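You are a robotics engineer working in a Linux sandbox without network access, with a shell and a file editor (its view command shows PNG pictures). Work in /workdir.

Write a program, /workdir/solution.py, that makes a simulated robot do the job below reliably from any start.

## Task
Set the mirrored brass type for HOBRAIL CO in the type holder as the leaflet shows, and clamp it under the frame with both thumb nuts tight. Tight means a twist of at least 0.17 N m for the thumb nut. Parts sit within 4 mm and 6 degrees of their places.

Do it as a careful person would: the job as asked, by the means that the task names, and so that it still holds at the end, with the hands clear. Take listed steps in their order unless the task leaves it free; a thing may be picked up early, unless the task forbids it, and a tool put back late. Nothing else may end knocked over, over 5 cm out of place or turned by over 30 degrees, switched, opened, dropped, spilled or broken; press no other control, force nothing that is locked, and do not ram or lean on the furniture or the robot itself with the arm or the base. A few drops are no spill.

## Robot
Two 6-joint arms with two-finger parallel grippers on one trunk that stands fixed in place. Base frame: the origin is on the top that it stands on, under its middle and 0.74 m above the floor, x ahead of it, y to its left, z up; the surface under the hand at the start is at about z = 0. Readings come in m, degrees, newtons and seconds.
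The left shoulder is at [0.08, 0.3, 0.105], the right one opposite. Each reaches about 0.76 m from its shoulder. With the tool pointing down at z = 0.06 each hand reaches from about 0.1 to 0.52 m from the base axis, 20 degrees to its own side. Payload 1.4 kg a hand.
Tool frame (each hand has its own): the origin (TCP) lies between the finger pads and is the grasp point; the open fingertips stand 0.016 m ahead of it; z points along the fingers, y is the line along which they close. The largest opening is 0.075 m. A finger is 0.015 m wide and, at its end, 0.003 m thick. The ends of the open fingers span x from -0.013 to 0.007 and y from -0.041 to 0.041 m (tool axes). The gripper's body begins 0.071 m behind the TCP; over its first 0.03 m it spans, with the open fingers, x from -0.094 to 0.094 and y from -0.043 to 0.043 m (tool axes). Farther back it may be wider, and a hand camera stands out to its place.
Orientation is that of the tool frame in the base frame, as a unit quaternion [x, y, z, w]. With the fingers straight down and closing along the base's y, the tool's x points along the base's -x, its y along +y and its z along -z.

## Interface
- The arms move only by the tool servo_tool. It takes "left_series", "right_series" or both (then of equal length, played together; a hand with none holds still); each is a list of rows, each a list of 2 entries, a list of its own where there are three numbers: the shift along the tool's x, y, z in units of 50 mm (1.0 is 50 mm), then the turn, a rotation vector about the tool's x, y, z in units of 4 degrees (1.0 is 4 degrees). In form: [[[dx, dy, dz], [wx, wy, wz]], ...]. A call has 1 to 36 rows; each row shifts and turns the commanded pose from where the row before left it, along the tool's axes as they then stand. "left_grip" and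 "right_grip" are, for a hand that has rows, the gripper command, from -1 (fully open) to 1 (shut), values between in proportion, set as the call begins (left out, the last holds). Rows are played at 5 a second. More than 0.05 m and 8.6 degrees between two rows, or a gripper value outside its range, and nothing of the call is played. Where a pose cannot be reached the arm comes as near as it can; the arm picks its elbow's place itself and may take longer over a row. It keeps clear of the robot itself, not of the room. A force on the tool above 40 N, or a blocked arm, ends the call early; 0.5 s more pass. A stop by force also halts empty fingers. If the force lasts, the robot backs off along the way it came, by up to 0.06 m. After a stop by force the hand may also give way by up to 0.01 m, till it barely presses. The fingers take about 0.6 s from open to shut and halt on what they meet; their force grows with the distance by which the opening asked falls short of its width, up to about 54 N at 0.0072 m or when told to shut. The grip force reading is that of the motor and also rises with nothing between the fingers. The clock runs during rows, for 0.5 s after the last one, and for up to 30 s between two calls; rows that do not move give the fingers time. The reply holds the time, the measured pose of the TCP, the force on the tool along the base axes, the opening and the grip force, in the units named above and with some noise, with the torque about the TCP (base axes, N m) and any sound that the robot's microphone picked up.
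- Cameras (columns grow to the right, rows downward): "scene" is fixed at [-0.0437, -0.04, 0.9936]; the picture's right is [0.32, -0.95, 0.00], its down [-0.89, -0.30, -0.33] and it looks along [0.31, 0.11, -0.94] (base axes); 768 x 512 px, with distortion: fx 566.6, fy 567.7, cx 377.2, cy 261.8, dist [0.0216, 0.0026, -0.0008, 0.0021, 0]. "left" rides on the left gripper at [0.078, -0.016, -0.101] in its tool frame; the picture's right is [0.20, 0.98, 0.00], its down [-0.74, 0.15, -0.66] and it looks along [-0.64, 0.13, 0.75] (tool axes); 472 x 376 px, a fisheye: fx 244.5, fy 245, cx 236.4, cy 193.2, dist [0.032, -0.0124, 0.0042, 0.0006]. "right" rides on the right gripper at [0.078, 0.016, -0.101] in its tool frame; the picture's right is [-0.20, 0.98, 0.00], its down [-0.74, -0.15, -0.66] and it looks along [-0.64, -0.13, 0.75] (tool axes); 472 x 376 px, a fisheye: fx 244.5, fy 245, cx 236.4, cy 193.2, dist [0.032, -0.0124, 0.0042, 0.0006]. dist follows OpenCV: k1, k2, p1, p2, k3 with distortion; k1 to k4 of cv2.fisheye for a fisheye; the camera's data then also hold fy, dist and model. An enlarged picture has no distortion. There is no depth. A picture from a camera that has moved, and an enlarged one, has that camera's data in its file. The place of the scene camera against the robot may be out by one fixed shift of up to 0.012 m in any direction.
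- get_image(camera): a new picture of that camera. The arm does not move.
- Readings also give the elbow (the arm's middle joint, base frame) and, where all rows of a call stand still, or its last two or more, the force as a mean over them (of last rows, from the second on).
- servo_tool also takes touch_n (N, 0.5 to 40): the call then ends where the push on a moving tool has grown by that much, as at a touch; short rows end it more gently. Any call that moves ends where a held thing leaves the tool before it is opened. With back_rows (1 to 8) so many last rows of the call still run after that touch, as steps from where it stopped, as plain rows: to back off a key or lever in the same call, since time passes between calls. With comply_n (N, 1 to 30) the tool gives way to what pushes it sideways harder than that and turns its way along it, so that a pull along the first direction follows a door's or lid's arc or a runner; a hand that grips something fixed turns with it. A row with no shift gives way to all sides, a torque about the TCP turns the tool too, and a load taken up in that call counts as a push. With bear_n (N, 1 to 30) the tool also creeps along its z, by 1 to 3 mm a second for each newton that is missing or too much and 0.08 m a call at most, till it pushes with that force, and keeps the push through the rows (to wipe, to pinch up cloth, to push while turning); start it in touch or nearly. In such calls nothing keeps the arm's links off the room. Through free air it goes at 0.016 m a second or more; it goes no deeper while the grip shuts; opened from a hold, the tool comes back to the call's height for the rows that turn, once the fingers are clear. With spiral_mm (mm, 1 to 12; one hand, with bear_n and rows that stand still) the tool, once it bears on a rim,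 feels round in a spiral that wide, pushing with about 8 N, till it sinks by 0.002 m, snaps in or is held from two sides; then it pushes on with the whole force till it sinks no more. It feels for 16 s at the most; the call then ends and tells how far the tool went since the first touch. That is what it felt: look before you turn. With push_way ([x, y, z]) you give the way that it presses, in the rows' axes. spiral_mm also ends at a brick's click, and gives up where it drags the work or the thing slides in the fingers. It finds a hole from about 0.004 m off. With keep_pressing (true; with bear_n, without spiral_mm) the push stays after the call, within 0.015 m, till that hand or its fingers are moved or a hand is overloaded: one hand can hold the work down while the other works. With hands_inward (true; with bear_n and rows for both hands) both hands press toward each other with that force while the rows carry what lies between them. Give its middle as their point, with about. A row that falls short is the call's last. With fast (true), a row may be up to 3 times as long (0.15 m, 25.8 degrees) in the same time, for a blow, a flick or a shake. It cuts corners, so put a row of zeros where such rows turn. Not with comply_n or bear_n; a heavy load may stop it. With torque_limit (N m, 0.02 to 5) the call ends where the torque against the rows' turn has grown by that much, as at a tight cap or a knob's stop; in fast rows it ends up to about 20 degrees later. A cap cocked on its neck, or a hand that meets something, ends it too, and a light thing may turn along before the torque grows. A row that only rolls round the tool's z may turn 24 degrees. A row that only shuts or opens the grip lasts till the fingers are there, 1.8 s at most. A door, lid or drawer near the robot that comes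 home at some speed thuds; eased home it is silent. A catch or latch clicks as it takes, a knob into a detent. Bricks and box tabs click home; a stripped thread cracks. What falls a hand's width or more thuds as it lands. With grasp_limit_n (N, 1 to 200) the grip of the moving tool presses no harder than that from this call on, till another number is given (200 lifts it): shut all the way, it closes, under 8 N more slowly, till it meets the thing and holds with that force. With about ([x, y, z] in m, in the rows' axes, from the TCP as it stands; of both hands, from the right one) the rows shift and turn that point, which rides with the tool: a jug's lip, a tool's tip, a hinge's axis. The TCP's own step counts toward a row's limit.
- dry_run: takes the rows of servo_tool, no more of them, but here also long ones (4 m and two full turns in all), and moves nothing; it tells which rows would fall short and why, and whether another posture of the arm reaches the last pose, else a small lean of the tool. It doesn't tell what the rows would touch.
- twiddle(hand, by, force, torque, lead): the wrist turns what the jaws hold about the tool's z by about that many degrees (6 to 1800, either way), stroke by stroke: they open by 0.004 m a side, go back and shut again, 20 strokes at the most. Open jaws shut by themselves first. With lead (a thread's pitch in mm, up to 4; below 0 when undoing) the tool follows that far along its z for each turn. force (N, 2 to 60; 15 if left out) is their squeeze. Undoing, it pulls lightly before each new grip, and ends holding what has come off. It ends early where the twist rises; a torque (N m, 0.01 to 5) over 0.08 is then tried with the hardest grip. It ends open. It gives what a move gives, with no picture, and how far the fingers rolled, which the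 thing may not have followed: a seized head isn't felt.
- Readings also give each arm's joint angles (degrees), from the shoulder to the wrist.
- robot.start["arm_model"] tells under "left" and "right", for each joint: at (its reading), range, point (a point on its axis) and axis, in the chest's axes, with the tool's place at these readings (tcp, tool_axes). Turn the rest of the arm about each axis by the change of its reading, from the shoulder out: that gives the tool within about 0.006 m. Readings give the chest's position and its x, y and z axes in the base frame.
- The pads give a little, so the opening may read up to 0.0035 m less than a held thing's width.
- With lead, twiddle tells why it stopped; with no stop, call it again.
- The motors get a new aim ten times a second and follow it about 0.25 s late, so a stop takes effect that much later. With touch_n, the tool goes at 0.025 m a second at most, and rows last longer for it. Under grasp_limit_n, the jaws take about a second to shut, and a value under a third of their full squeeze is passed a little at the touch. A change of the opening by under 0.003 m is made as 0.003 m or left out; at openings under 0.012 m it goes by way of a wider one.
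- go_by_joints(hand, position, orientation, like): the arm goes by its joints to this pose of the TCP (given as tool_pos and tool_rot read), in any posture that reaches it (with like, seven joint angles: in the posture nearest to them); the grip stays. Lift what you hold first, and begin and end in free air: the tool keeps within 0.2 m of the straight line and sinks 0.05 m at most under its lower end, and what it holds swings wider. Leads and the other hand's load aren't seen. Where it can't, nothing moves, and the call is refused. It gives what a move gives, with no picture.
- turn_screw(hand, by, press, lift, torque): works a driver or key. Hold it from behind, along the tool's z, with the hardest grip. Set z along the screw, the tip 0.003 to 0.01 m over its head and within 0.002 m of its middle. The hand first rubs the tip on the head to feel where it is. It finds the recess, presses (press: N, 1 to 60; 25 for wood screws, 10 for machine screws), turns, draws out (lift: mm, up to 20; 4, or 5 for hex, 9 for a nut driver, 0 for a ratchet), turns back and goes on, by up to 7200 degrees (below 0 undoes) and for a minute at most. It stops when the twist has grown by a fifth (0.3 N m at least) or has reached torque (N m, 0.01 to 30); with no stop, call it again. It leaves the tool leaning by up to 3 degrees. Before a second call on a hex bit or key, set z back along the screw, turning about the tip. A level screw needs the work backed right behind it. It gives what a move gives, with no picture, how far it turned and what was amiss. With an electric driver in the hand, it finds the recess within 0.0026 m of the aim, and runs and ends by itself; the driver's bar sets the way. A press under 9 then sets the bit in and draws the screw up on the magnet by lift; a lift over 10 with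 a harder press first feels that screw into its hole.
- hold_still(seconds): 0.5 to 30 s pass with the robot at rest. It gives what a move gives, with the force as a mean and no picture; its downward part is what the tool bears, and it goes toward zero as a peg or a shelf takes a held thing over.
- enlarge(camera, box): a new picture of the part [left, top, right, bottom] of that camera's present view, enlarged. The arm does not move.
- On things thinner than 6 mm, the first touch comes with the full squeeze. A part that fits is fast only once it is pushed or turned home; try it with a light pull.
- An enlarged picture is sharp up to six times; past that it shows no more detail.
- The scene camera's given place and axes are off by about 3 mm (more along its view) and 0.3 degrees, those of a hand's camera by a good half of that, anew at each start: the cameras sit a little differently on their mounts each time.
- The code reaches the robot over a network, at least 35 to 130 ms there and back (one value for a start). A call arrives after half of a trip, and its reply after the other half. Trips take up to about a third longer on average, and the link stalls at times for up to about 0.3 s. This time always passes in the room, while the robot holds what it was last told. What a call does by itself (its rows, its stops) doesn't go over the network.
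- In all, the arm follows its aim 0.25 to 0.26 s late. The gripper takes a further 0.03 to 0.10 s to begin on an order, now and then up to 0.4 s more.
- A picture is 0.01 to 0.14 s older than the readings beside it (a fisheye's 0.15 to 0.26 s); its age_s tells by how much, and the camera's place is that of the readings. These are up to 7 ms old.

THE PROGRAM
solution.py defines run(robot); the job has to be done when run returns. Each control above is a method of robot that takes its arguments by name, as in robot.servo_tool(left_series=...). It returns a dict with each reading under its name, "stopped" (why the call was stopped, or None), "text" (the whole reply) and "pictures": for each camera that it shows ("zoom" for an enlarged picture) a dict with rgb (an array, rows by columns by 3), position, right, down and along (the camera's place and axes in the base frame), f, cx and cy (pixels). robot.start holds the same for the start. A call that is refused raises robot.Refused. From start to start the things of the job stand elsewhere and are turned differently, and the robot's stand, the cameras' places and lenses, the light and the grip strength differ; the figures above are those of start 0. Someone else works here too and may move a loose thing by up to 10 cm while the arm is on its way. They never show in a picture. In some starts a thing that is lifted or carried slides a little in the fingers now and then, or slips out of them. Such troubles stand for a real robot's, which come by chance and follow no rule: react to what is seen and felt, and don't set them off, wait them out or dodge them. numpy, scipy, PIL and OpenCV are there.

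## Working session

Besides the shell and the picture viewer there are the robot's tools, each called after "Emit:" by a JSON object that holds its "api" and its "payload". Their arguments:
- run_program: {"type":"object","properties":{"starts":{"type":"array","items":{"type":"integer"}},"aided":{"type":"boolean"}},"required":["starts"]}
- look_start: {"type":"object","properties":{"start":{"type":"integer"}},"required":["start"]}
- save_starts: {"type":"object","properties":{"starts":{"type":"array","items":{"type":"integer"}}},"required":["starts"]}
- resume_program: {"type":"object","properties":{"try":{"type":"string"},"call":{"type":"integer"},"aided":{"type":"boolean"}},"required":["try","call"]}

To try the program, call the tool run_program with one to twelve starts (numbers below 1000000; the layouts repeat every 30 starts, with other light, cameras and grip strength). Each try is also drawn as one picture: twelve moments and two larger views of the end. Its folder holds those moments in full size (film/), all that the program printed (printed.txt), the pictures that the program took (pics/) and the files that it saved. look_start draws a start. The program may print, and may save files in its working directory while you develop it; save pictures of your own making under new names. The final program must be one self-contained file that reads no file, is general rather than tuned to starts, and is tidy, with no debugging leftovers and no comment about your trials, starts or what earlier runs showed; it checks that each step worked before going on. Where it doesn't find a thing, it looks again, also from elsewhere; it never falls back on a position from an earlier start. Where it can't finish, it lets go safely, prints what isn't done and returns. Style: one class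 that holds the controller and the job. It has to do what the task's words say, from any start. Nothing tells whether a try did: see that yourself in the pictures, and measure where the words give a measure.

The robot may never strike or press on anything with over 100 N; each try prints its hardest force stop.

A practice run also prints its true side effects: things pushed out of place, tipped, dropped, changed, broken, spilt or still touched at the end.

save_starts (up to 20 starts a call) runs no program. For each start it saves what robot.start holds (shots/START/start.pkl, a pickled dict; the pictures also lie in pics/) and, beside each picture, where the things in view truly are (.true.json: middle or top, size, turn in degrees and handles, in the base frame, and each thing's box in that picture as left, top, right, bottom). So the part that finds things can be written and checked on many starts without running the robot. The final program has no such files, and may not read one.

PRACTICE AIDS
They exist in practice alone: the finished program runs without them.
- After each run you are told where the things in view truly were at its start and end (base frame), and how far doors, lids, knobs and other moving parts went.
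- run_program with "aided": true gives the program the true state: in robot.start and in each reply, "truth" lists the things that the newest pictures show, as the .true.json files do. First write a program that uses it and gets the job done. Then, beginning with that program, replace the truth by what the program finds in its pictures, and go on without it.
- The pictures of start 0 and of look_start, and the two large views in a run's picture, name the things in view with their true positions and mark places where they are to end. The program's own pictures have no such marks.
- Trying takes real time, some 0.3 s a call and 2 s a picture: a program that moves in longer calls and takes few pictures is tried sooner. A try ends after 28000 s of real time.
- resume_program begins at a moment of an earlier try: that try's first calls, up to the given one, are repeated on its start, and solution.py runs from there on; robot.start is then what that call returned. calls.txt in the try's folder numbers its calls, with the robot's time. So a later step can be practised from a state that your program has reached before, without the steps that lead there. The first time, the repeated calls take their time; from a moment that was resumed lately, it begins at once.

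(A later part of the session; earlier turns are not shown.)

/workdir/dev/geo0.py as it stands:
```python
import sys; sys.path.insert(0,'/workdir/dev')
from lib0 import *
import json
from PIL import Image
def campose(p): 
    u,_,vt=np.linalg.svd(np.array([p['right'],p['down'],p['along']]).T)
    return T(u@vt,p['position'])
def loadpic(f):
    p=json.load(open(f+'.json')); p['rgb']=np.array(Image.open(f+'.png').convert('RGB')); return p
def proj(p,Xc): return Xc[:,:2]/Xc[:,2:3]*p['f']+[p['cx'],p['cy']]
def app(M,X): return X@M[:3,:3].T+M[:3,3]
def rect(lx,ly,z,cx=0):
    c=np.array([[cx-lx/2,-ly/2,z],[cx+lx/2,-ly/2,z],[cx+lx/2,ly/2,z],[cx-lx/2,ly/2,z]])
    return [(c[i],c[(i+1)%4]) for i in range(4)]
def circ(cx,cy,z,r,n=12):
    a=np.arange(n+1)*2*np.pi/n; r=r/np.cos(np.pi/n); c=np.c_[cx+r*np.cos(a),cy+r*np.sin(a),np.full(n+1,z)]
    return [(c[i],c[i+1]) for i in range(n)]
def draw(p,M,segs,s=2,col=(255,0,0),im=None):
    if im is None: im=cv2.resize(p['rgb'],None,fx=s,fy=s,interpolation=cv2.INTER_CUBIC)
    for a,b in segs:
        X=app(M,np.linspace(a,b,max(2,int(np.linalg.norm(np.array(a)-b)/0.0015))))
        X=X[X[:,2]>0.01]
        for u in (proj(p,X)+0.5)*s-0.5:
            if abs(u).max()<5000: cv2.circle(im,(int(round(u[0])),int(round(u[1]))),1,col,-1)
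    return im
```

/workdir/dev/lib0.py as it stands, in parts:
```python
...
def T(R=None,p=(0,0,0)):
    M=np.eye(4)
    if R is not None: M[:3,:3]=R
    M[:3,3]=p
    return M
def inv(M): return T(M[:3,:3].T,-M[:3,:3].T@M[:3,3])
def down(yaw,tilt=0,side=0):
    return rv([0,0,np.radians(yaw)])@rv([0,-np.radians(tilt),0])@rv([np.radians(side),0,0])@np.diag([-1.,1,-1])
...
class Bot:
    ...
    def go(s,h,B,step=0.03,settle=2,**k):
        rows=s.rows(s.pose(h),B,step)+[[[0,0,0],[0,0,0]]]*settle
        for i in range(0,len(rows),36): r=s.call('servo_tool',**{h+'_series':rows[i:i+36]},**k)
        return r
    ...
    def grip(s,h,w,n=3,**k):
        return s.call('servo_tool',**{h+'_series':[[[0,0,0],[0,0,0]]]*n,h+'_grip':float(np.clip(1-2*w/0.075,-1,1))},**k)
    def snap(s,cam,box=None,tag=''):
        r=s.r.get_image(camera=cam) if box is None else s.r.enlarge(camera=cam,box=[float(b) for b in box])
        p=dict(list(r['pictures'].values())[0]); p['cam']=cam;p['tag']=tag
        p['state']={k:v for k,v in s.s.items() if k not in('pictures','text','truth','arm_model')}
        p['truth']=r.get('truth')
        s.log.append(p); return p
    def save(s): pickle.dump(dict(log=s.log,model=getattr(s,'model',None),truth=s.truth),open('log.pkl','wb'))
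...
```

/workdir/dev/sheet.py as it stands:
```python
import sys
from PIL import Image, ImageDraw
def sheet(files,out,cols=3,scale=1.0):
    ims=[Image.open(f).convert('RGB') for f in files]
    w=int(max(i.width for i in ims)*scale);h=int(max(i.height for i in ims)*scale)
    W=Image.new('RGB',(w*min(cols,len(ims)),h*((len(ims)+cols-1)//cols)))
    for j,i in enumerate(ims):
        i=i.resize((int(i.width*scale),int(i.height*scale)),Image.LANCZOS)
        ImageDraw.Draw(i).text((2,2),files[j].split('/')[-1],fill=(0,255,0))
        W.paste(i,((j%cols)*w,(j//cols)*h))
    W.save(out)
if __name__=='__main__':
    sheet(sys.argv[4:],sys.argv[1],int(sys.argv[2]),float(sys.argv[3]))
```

View /workdir/start0/pics/000_scene.png

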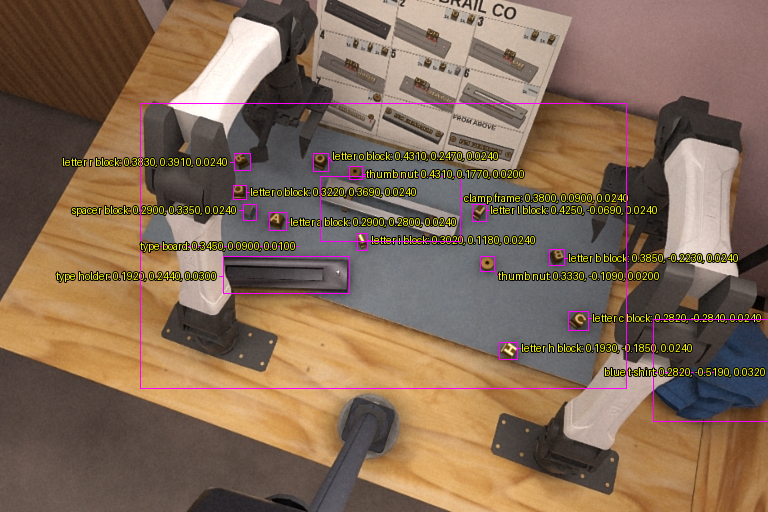

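```bash
cd /workdir; ls runs/004_start1/pics runs/007_start11 | head -60; cat solution.py; python3 - <<'E'
import json
t=json.load(open('shots/0/pics/000_scene.true.json')) if __import__('os').path.exists('shots/0/pics/000_scene.true.json') else None
print(json.dumps(t)[:1800])
E
ls shots/0 shots/0/pics
```

```text
runs/004_start1/pics:
000_left.json
000_left.png
000_right.json
000_right.png
000_scene.json
000_scene.png
001_zoom.json
001_zoom.png
002_zoom.json
002_zoom.png
003_zoom.json
003_zoom.png
004_zoom.json
004_zoom.png
005_zoom.json
005_zoom.png
006_zoom.json
006_zoom.png
007_zoom.json
007_zoom.png
008_zoom.json
008_zoom.png
009_zoom.json
009_zoom.png
010_zoom.json
010_zoom.png
011_zoom.json
011_zoom.png

runs/007_start11:
calls.txt
film
film.png
log.pkl
pics
printed.txt
solution.py
import sys; sys.path.insert(0,'/workdir/dev')
from lib0 import *
def run(robot):
    b=Bot(robot); rng=np.random.default_rng(1)
    arms={h:Arm(b.model[h],np.array([0,0,0.105])) for h in('left','right')}
    th=lambda n:[t for t in b.truth if n in t['name']]
    H=th('holder')[0]; F=th('frame')[0]
    def reach(h,B):
        q,m=ik(arms[h],B)
        if m<4: return False
        q0=np.radians(np.array(b.s[h+'_joint angles'])[J]); rows=[]; A=b.pose(h)
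        n=int(np.degrees(abs(q-q0).max())/5)+2
        for i in range(1,n+1):
            N=arms[h].fk(q0+(q-q0)*i/n) if i<n else B
            N[2,3]=max(N[2,3],0.085) if i<n else N[2,3]
            rows+=b.rows(A,N,0.045); A=N
        rows+=[[[0,0,0],[0,0,0]]]*3
        for i in range(0,len(rows),36): b.call('servo_tool',**{h+'_series':rows[i:i+36]})
        return True
    for h,sg in(('left',1),('right',-1)):
        home=b.pose(h); k=0
        while k<26:
            t=(H,F)[k%2]; a=np.radians(t['yaw']); P=np.array(t['centre'])+np.array([np.cos(a),np.sin(a),0])*rng.uniform(-.15,.15)+np.r_[rng.uniform(-.04,.04,2),0]
            yaw=rng.uniform(-180,180); P[2]=rng.uniform(.085,.13); tilt=rng.choice([0,0,0,10,20])
            d=np.array(t['centre'][:2])-P[:2]
            if d@[np.cos(np.radians(yaw)),np.sin(np.radians(yaw))]<-.05 or P[0]<.17 or P[1]*sg<-.08: continue
            if not reach(h,T(down(yaw,tilt),P)): continue
            k+=1
            b.snap(h,[0,0,472,376],'wide'); b.snap(h,[90,0,380,240],'mid')
        # close-ups
        for t in th('block')+th('nut'):
            P=np.array(t['centre'])
            if P[1]*sg<0: continue
            d=P[:2]-[.06,.3*sg]; hd=np.degrees(np.arctan2(d[1],d[0]))
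            for dy,off,z in((0,.035,.075),(70,.035,.075),(-70,-.03,.07)):
                y=np.radians(hd+dy)
                for tilt in (0,15,25):
                    Q=np.r_[P[:2]+(off-tilt*.0016)*np.array([np.cos(y),np.sin(y)]),z+.01]
                    if Q[0]<.5 and reach(h,T(down(hd+dy,tilt),Q)):
                        b.snap(h,fishbox(b,h,P,.03),t['name']); break
        for e in(-1,1):
            a=np.radians(H['yaw']); P=np.array(H['centre'])+np.array([np.cos(a),np.sin(a),0])*e*.1
            for dy in (0,90,180,270):
                y=np.radians(H['yaw']+dy); Q=np.r_[P[:2]-.06*np.array([np.cos(y),np.sin(y)]),.085]
                if Q[0]>.13 and reach(h,T(down(H['yaw']+dy,15),Q)): b.snap(h,fishbox(b,h,P,.05),'end')
        reach(h,T(down(30*sg),(.3,.42*sg,.11)))
    b.save()
{"time_s": 0.0, "things": [{"name": "type holder", "centre": [0.192, 0.244, 0.03], "size": [0.261, 0.056, 0.036], "yaw": 107.0, "tilt": 0, "foot_top_z": [0.012, 0.048], "box": [223, 256, 349, 293]}, {"name": "letter h block", "centre": [0.193, -0.185, 0.024], "size": [0.018, 0.022, 0.025], "yaw": -17.0, "tilt": 0, "foot_top_z": [0.012, 0.037], "box": [499, 342, 517, 359]}, {"name": "letter o block", "centre": [0.322, 0.369, 0.024], "size": [0.02, 0.022, 0.025], "yaw": -70.0, "tilt": 0, "foot_top_z": [0.012, 0.037], "box": [233, 185, 246, 199]}, {"name": "letter b block", "centre": [0.385, -0.223, 0.024], "size": [0.016, 0.022, 0.025], "yaw": -55.0, "tilt": 0, "foot_top_z": [0.012, 0.037], "box": [549, 249, 564, 265]}, {"name": "letter r block", "centre": [0.383, 0.391, 0.024], "size": [0.017, 0.022, 0.025], "yaw": 51.0, "tilt": 0, "foot_top_z": [0.012, 0.037], "box": [234, 153, 250, 170]}, {"name": "letter a block", "centre": [0.29, 0.28, 0.024], "size": [0.022, 0.022, 0.025], "yaw": -90.0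, "tilt": 0, "foot_top_z": [0.012, 0.037], "box": [269, 212, 286, 230]}, {"name": "letter i block", "centre": [0.302, 0.118, 0.024], "size": [0.012, 0.022, 0.025], "yaw": -47.0, "tilt": 0, "foot_top_z": [0.012, 0.037], "box": [357, 233, 367, 250]}, {"name": "letter l block", "centre": [0.425, -0.069, 0.024], "size": [0.014, 0.022, 0.025], "yaw": -108.0, "tilt": 0, "foot_top_z": [0.012, 0.037], "box": [472, 204, 486, 221]}, {"name": "spacer block", "centre": [0.29, 0.335, 0.024], "size": [0.013, 0.022, 0.023], "yaw": -90.0, "tilt": 0, "foot_top_z": [0.012, 0.035], "box": [243, 204, 256, 220]}, {"name": "letter c block", "centre": [0.282, -0.284, 0.024], "size": [0.019, 0.022, 0.025], "yaw": 66.0, "tilt": 0, "foot_top_z": [0.012, 0.037], "box": [568, 311, 588, 330]}, {"name": "letter o b
shots/0:
pics
start.pkl

shots/0/pics:
000_left.json
000_left.png
000_left.true.json
000_right.json
000_right.png
000_right.true.json
000_scene.json
000_scene.png
000_scene.true.json
```

View /workdir/start0/pics/000_left.png

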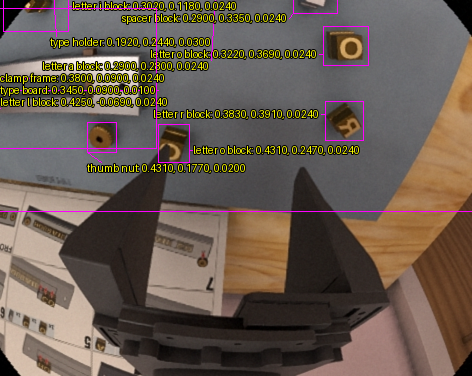

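```bash
cd /workdir; cat > solution.py <<'E'
import sys; sys.path.insert(0,'/workdir/dev')
from lib0 import *
def run(robot):
    b=Bot(robot)
    for h,sg in(('left',1),('right',-1)):
        b.go(h,T(down(0),(.30,.3*sg,.11)),settle=3)
        for w in (.075,.05,.035,.02,.008,0):
            b.grip(h,w,6)
            b.snap(h,[130,110,340,320],'f'); print(h,w,b.s[h+'_grip_width'],b.s[h+'_finger_force'])
            if w in(.02,0): b.snap(h,[0,0,472,376],'w'); b.snap(h,None,'fish')
        b.grip(h,.03,6)
    # one hand looks at the other
    b.go('right',T(down(90,0),(.27,-.12,.11)),settle=3)
    b.go('left',T(down(-90,30),(.27,.08,.12)),settle=3)
    b.snap('left',[100,40,380,320],'other'); b.snap('right',[100,40,380,320],'other')
    b.snap('scene',[250,150,550,350],'sc')
    b.save()
E
```

```text
(no output)
```

Emit:
{"api": "run_program", "payload": {"starts": [0]}}

```text
start 0: the program ran to its end; ended at 39 s after 41 calls; force stops 0; side effects: none; picture: runs/008_start0/film.png
truly, at the start (base frame, m): type holder middle [0.192, 0.244, 0.03], turned 107.0 degrees; letter h block middle [0.193, -0.185, 0.024], turned -17.0 degrees; letter o block middle [0.322, 0.369, 0.024], turned -70.0 degrees; letter b block middle [0.385, -0.223, 0.024], turned -55.0 degrees; letter r block middle [0.383, 0.391, 0.024], turned 51.0 degrees; letter a block middle [0.29, 0.28, 0.024], turned -90.0 degrees; letter i block middle [0.302, 0.118, 0.024], turned -47.0 degrees; letter l block middle [0.425, -0.069, 0.024], turned -108.0 degrees; spacer block middle [0.29, 0.335, 0.024], turned -90.0 degrees; letter c block middle [0.282, -0.284, 0.024], turned 66.0 degrees; letter o block middle [0.431, 0.247, 0.024], turned 80.0 degrees; clamp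 frame middle [0.38, 0.09, 0.024], turned -90.0 degrees; thumb nut middle [0.431, 0.177, 0.02], turned -98.0 degrees; thumb nut middle [0.333, -0.109, 0.02], turned -6.0 degrees; type board middle [0.345, 0.09, 0.01], turned -90.0 degrees; blue t-shirt middle [0.282, -0.519, 0.032], its own corners (two of the hem, then the upper outer ends) [[0.361, -0.515, 0.001], [0.289, -0.523, 0.001], [0.233, -0.421, 0.001], [0.337, -0.596, 0.001]], the middle of its top edge [0.198, -0.497, 0.005], 20% lying open
truly, at the end (base frame, m): type holder middle [0.192, 0.244, 0.03], turned 107.0 degrees; letter h block middle [0.193, -0.185, 0.024], turned -17.0 degrees; letter o block middle [0.322, 0.369, 0.024], turned -70.0 degrees; letter b block middle [0.385, -0.223, 0.024], turned -55.0 degrees; letter r block middle [0.383, 0.391, 0.024], turned 51.0 degrees; letter a block middle [0.29, 0.28, 0.024], turned -90.0 degrees; letter i block middle [0.302, 0.118, 0.024], turned -47.0 degrees; letter l block middle [0.425, -0.069, 0.024], turned -108.0 degrees; spacer block middle [0.29, 0.335, 0.024], turned -90.0 degrees; letter c block middle [0.282, -0.284, 0.024], turned 66.0 degrees; letter o block middle [0.431, 0.247, 0.024], turned 80.0 degrees; clamp frame middle [0.38, 0.09, 0.024], turned -90.0 degrees; thumb nut middle [0.431, 0.177, 0.02], turned -98.0 degrees; thumb nut middle [0.333, -0.109, 0.02], turned -6.0 degrees; type board middle [0.345, 0.09, 0.01], turned -90.0 degrees; type leaflet middle [0.619, 0.1, 0.133], turned -90.0 degrees
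left 0.075 0.0749 0.1
left 0.05 0.05 0.1
left 0.035 0.0349 0.1
left 0.02 0.0202 0.0
left 0.008 0.0079 0.0
left 0 0.0 41.5
right 0.075 0.0749 0.1
right 0.05 0.05 0.1
right 0.035 0.0349 0.0
right 0.02 0.0202 0.1
right 0.008 0.0079 0.0
right 0 0.0 41.6
```

```bash
cd /workdir; cat > dev/v1.py <<'E'
from geo0 import *
d=pickle.load(open('runs/008_start0/log.pkl','rb'));L=d['log']
g=lambda a:(255*(a/255.)**.55).astype(np.uint8)
F=[g(p['rgb']) for p in L if p['tag']=='f']
Image.fromarray(np.vstack([np.hstack(F[:3]),np.hstack(F[3:6])])).save('dev/a.png')
O=[g(p['rgb']) for p in L if p['tag'] in('other','w')]
Image.fromarray(np.vstack([np.hstack([O[0],O[1],O[2]]),np.hstack(O[3:6])])).save('dev/b.png')
E
python3 dev/v1.py
```

```text
(no output)
```

View /workdir/dev/a.png

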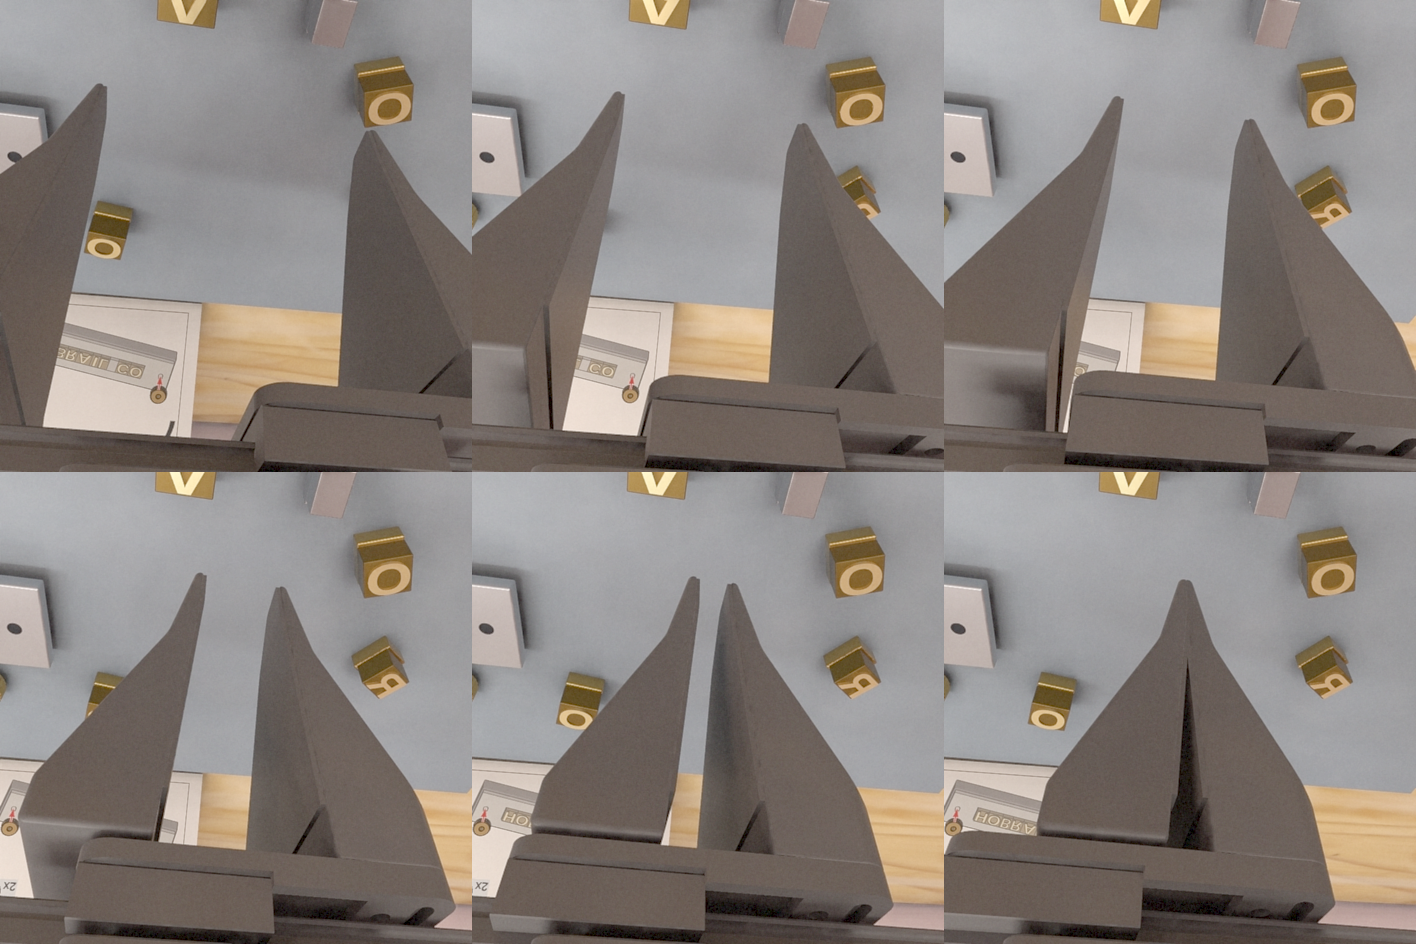

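View /workdir/dev/b.png

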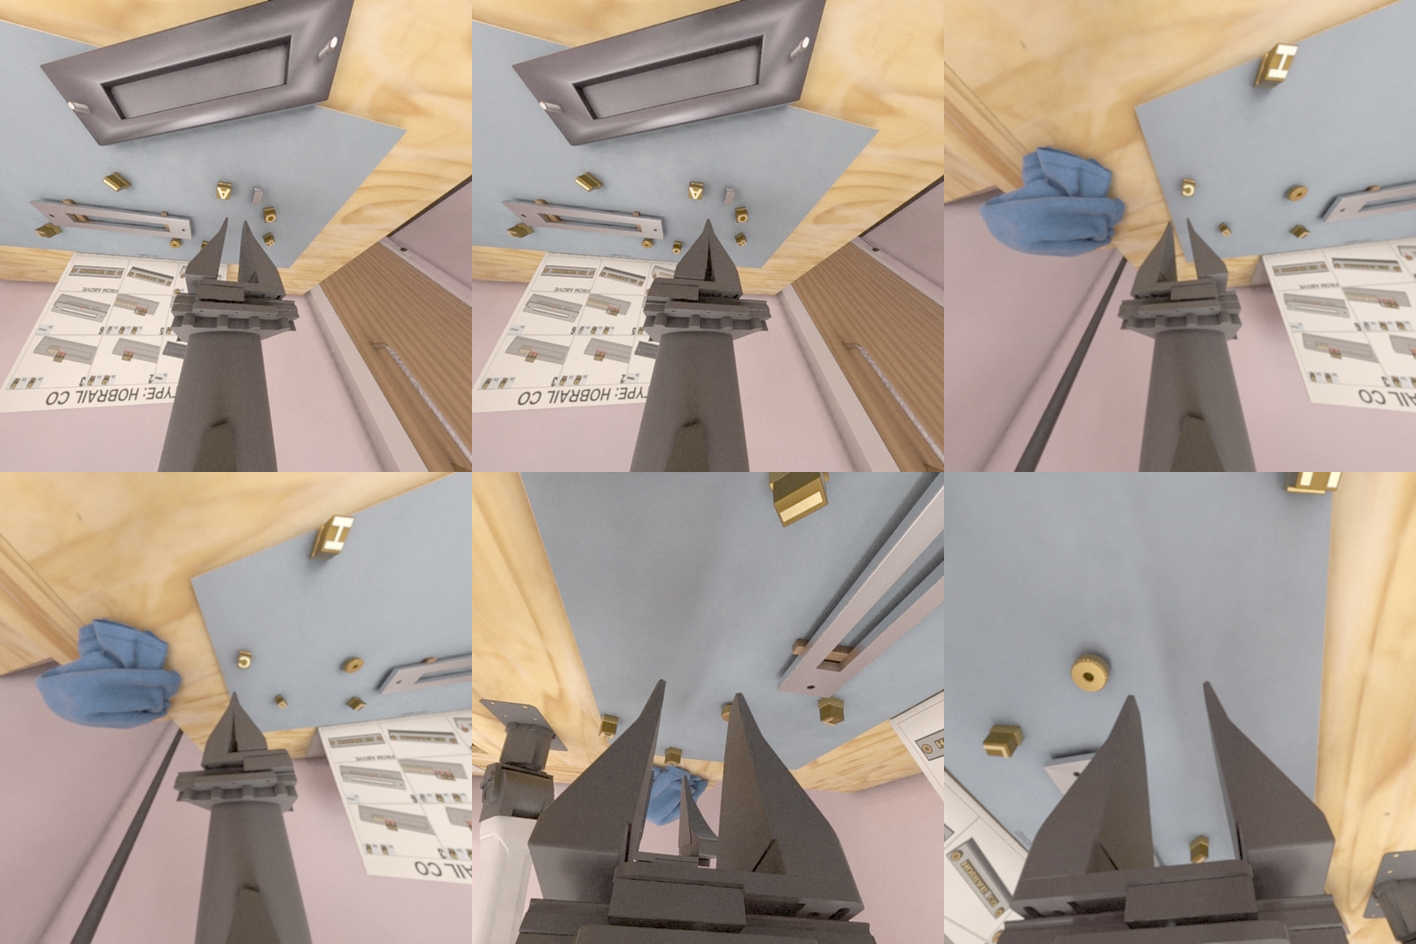

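```bash
cd /workdir; cat > dev/v1.py <<'E'
from geo0 import *
d=pickle.load(open('runs/008_start0/log.pkl','rb'));L=d['log']
g=lambda a:(255*(np.clip(a/160.,0,1))**.6).astype(np.uint8)
out=[]
F=[p for p in L if p['tag']=='f']
for p,sg in ((F[0],1),(F[1],1),(F[0],-1),(F[6],-1),(F[7],-1),(F[6],1)):
    h=p['cam'];s=p['state'];tool=T(Rot.from_quat(s[h+'_tool_rot']).as_matrix(),s[h+'_tool_pos']);M=inv(campose(p))@tool;w=s[h+'_grip_width']
    x,z=np.meshgrid(np.arange(-25,25,.125),np.arange(-50,25,.125))
    u=proj(p,app(M,np.c_[x.ravel()/1e3,np.full(x.size,sg*w/2),z.ravel()/1e3])).reshape(*x.shape,2).astype(np.float32)
    im=g(cv2.remap(p['rgb'],u,None,cv2.INTER_CUBIC))
    for a in range(-20,25,10):
        for c in range(-50,25,10): cv2.circle(im,(int((a+25)*8),int((c+50)*8)),3 if a==0 and c==0 else 1,(255,0,0),-1)
    out.append(im); print(inv(M).round(4))
Image.fromarray(np.vstack([np.hstack(out[:3]),np.hstack(out[3:])])).save('dev/a.png')
E
python3 dev/v1.py | sed -n '1,4p;13,16p'
```

```text
[[ 2.037e-01 -7.396e-01 -6.415e-01  7.770e-02]
 [ 9.790e-01  1.540e-01  1.333e-01 -1.600e-02]
 [ 2.000e-04 -6.551e-01  7.555e-01 -1.012e-01]
 [ 0.000e+00  0.000e+00  0.000e+00  1.000e+00]]
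[[-0.2018 -0.7396 -0.642   0.0766]
 [ 0.9794 -0.1517 -0.133   0.0153]
 [ 0.001  -0.6557  0.755  -0.1021]
 [ 0.      0.      0.      1.    ]]
```

View /workdir/dev/a.png

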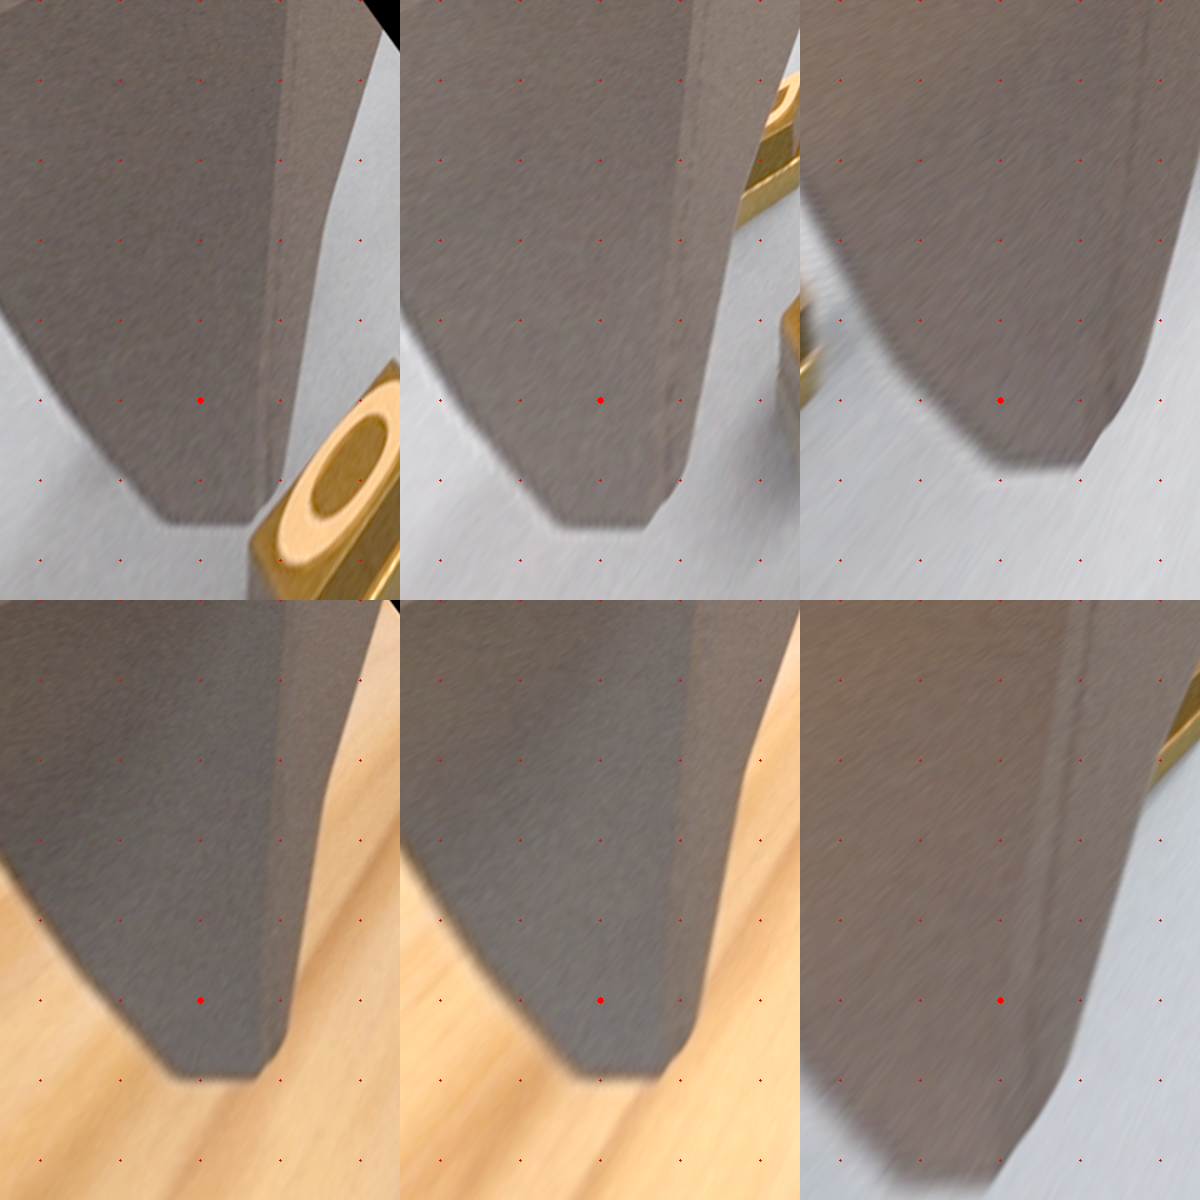

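```bash
cd /workdir; cat > dev/v1.py <<'E'
from geo0 import *
d=pickle.load(open('runs/008_start0/log.pkl','rb'));L=d['log']
g=lambda a:(255*(np.clip(a/220.,0,1))**.6).astype(np.uint8)
p=L[-1];Image.fromarray(g(p['rgb'])).save('dev/a.png')
E
python3 dev/v1.py; ls runs/008_start0/film
```

```text
00_0s.png
01_6s.png
02_6s.png
03_12s.png
04_18s.png
05_18s.png
06_24s.png
07_24s.png
08_30s.png
09_36s.png
10_36s.png
11_39s.png
```

View /workdir/runs/008_start0/film.png

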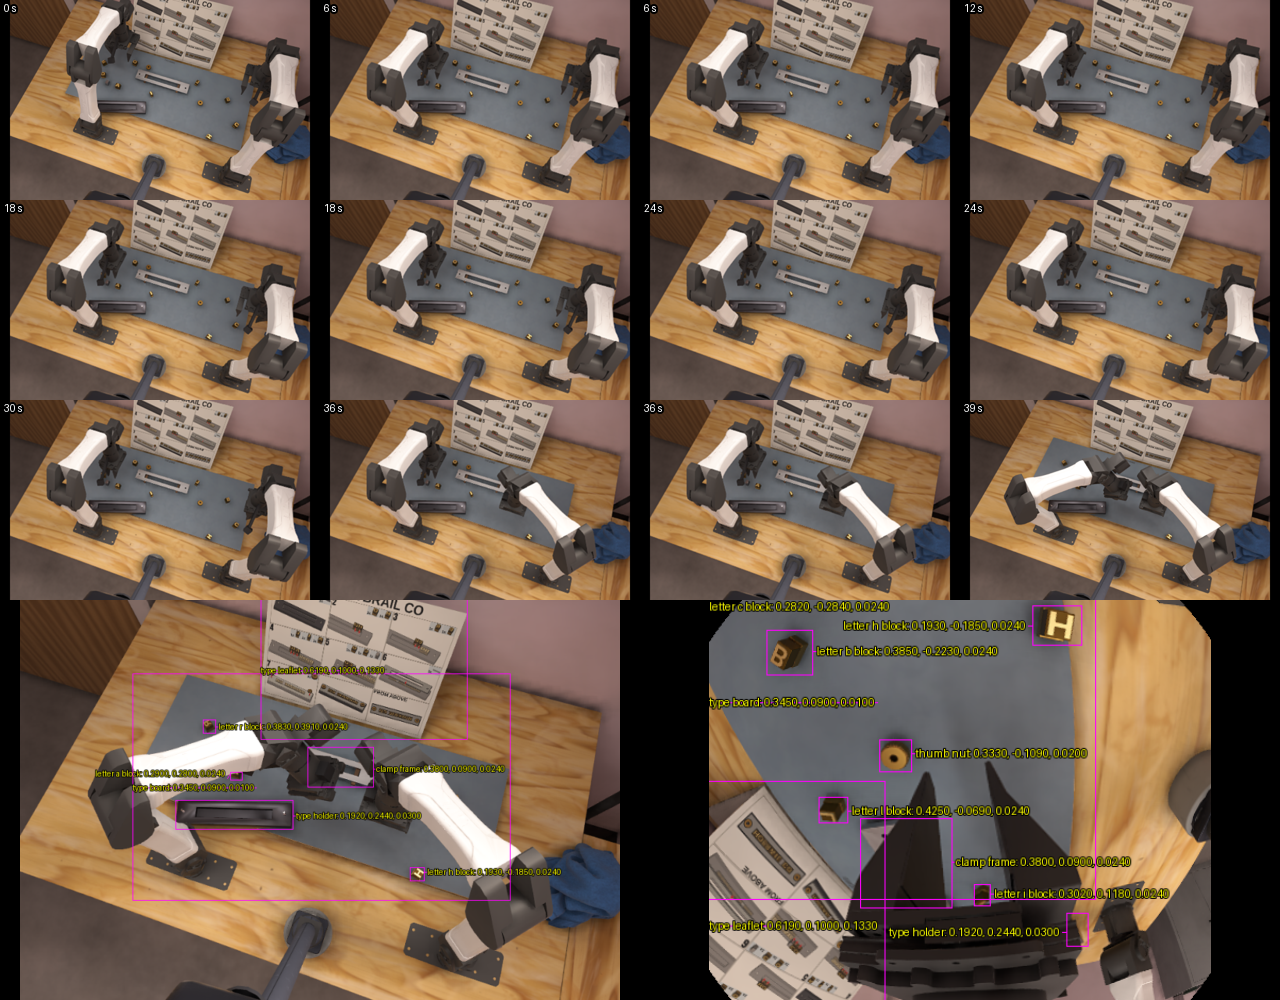

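```bash
cd /workdir; python3 - <<'E'
import json,glob
for s in range(20):
    th={}
    for f in glob.glob(f'shots/{s}/pics/*.true.json'):
        for t in json.load(open(f))['things']:
            if not any(k in t['name'] for k in('block','nut','frame')): th[t['name']]=t
    print(s,' | '.join(f"{n.replace('type ','')} {t['centre'][:2]} {t.get('yaw')}"+(f" {t.get('size')}" if 'type' not in n else '') for n,t in sorted(th.items())))
E
python3 dev/sheet.py dev/a.png 5 0.42 $(for s in $(seq 0 19); do echo shots/$s/pics/000_scene.png; done)
```

```text
0 blue t-shirt [0.282, -0.519] None None | board [0.345, 0.09] -90.0 | holder [0.192, 0.244] 107.0
1 blue t-shirt [0.282, -0.519] None None | board [0.345, 0.09] -90.0 | holder [0.238, 0.018] -108.0
2 blue t-shirt [0.232, -0.619] None None | board [0.289, -0.022] -91.0 | holder [0.219, -0.022] -91.0 | leaflet [0.565, -0.01] -90.0
3 board [0.292, -0.053] -90.0 | holder [0.222, -0.054] -90.0 | leaflet [0.565, -0.06] -90.0
4 blue t-shirt [0.282, -0.519] None None | board [0.345, 0.09] -90.0 | holder [0.276, 0.061] 73.0
5 blue t-shirt [0.282, -0.569] None None | board [0.323, 0.021] -88.0 | holder [0.236, -0.01] 101.0
6 board [0.345, 0.09] -90.0 | holder [0.275, 0.116] -74.0 | leaflet [0.624, 0.192] -90.0
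7 blue t-shirt [0.282, -0.569] None None | board [0.345, 0.04] -90.0 | holder [0.275, 0.04] -90.0
8 board [0.295, 0.04] -90.0 | holder [0.167, 0.024] 116.0 | leaflet [0.565, 0.04] -90.0
9 blue t-shirt [0.282, -0.519] None None | board [0.34, 0.094] -90.0 | holder [0.238, 0.09] 123.0
10 blue t-shirt [0.282, -0.519] None None | board [0.33, 0.1] -90.0 | holder [0.239, 0.081] -110.0
11 blue t-shirt [0.282, -0.519] None None | board [0.345, 0.09] -90.0 | holder [0.275, 0.09] -90.0
12 blue t-shirt [0.282, -0.519] None None | board [0.345, 0.09] -90.0 | holder [0.275, 0.09] -90.0
13 blue t-shirt [0.282, -0.519] None None | board [0.345, 0.09] -90.0 | holder [0.211, 0.075] 87.0
14 blue t-shirt [0.282, -0.519] None None | board [0.34, 0.094] -91.0 | holder [0.211, 0.028] 62.0
15 blue t-shirt [0.282, -0.419] None None | board [0.345, 0.19] -90.0 | holder [0.261, 0.118] -94.0
16 board [0.295, 0.09] -90.0 | holder [0.141, -0.052] 87.0 | leaflet [0.573, 0.074] -90.0
17 blue t-shirt [0.282, -0.519] None None | board [0.345, 0.09] -90.0 | holder [0.275, 0.09] -90.0
18 blue t-shirt [0.282, -0.519] None None | board [0.345, 0.09] -90.0 | holder [0.236, 0.117] 90.0
19 blue t-shirt [0.282, -0.519] None None | board [0.327, 0.084] -90.0 | holder [0.22, 0.002] 109.0
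```

View /workdir/dev/a.png

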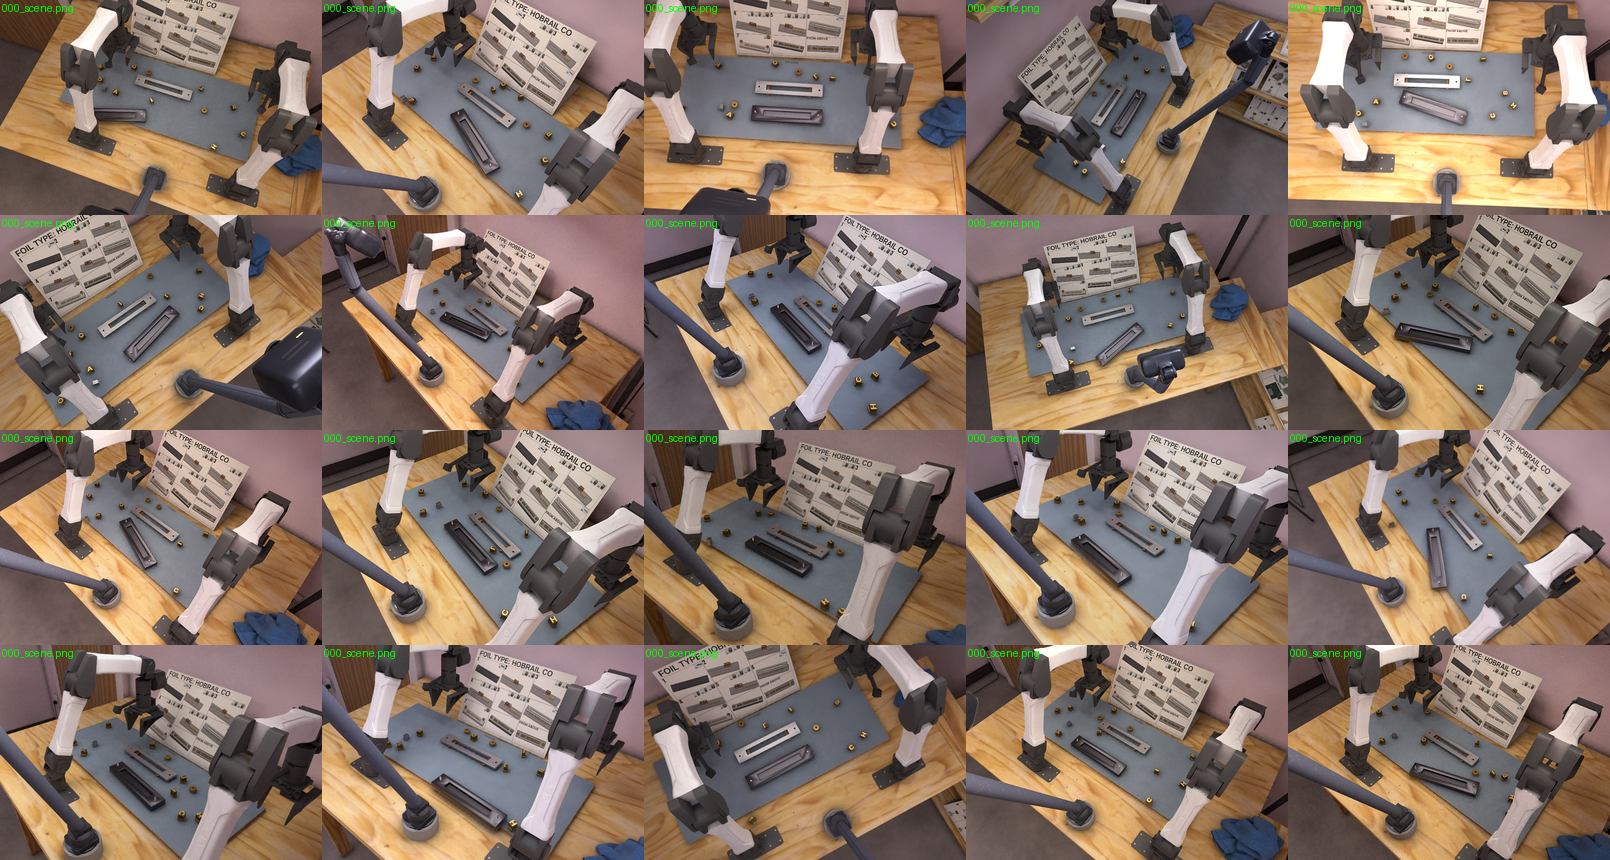

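```bash
cd /workdir; cat > dev/v1.py <<'E'
from geo0 import *
out=[]
for s,h in ((7,'left'),(11,'left'),(12,'left'),(15,'left'),(2,'right'),(4,'right')):
    d=pickle.load(open(f'shots/{s}/start.pkl','rb'));p=d['pictures']['scene']
    tool=T(Rot.from_quat(d[h+'_tool_rot']).as_matrix(),d[h+'_tool_pos']);M=inv(campose(p))@tool
    im=(255*(np.clip(p['rgb']/200.,0,1))**.55).astype(np.uint8); im=cv2.resize(im,None,fx=3,fy=3,interpolation=cv2.INTER_CUBIC)
    draw(p,M,rect(.188,.086,-.071),3,im=im); draw(p,M,rect(.04,.04,-.101,.078),3,(0,255,0),im=im)
    u=proj(p,app(M,np.array([[0,0,-.06]])))[0]*3
    out.append(np.array(Image.fromarray(im).crop((u[0]-240,u[1]-240,u[0]+240,u[1]+240))))
Image.fromarray(np.vstack([np.hstack(out[:3]),np.hstack(out[3:])])).save('dev/a.png')
E
python3 dev/v1.py
```

```text
(no output)
```

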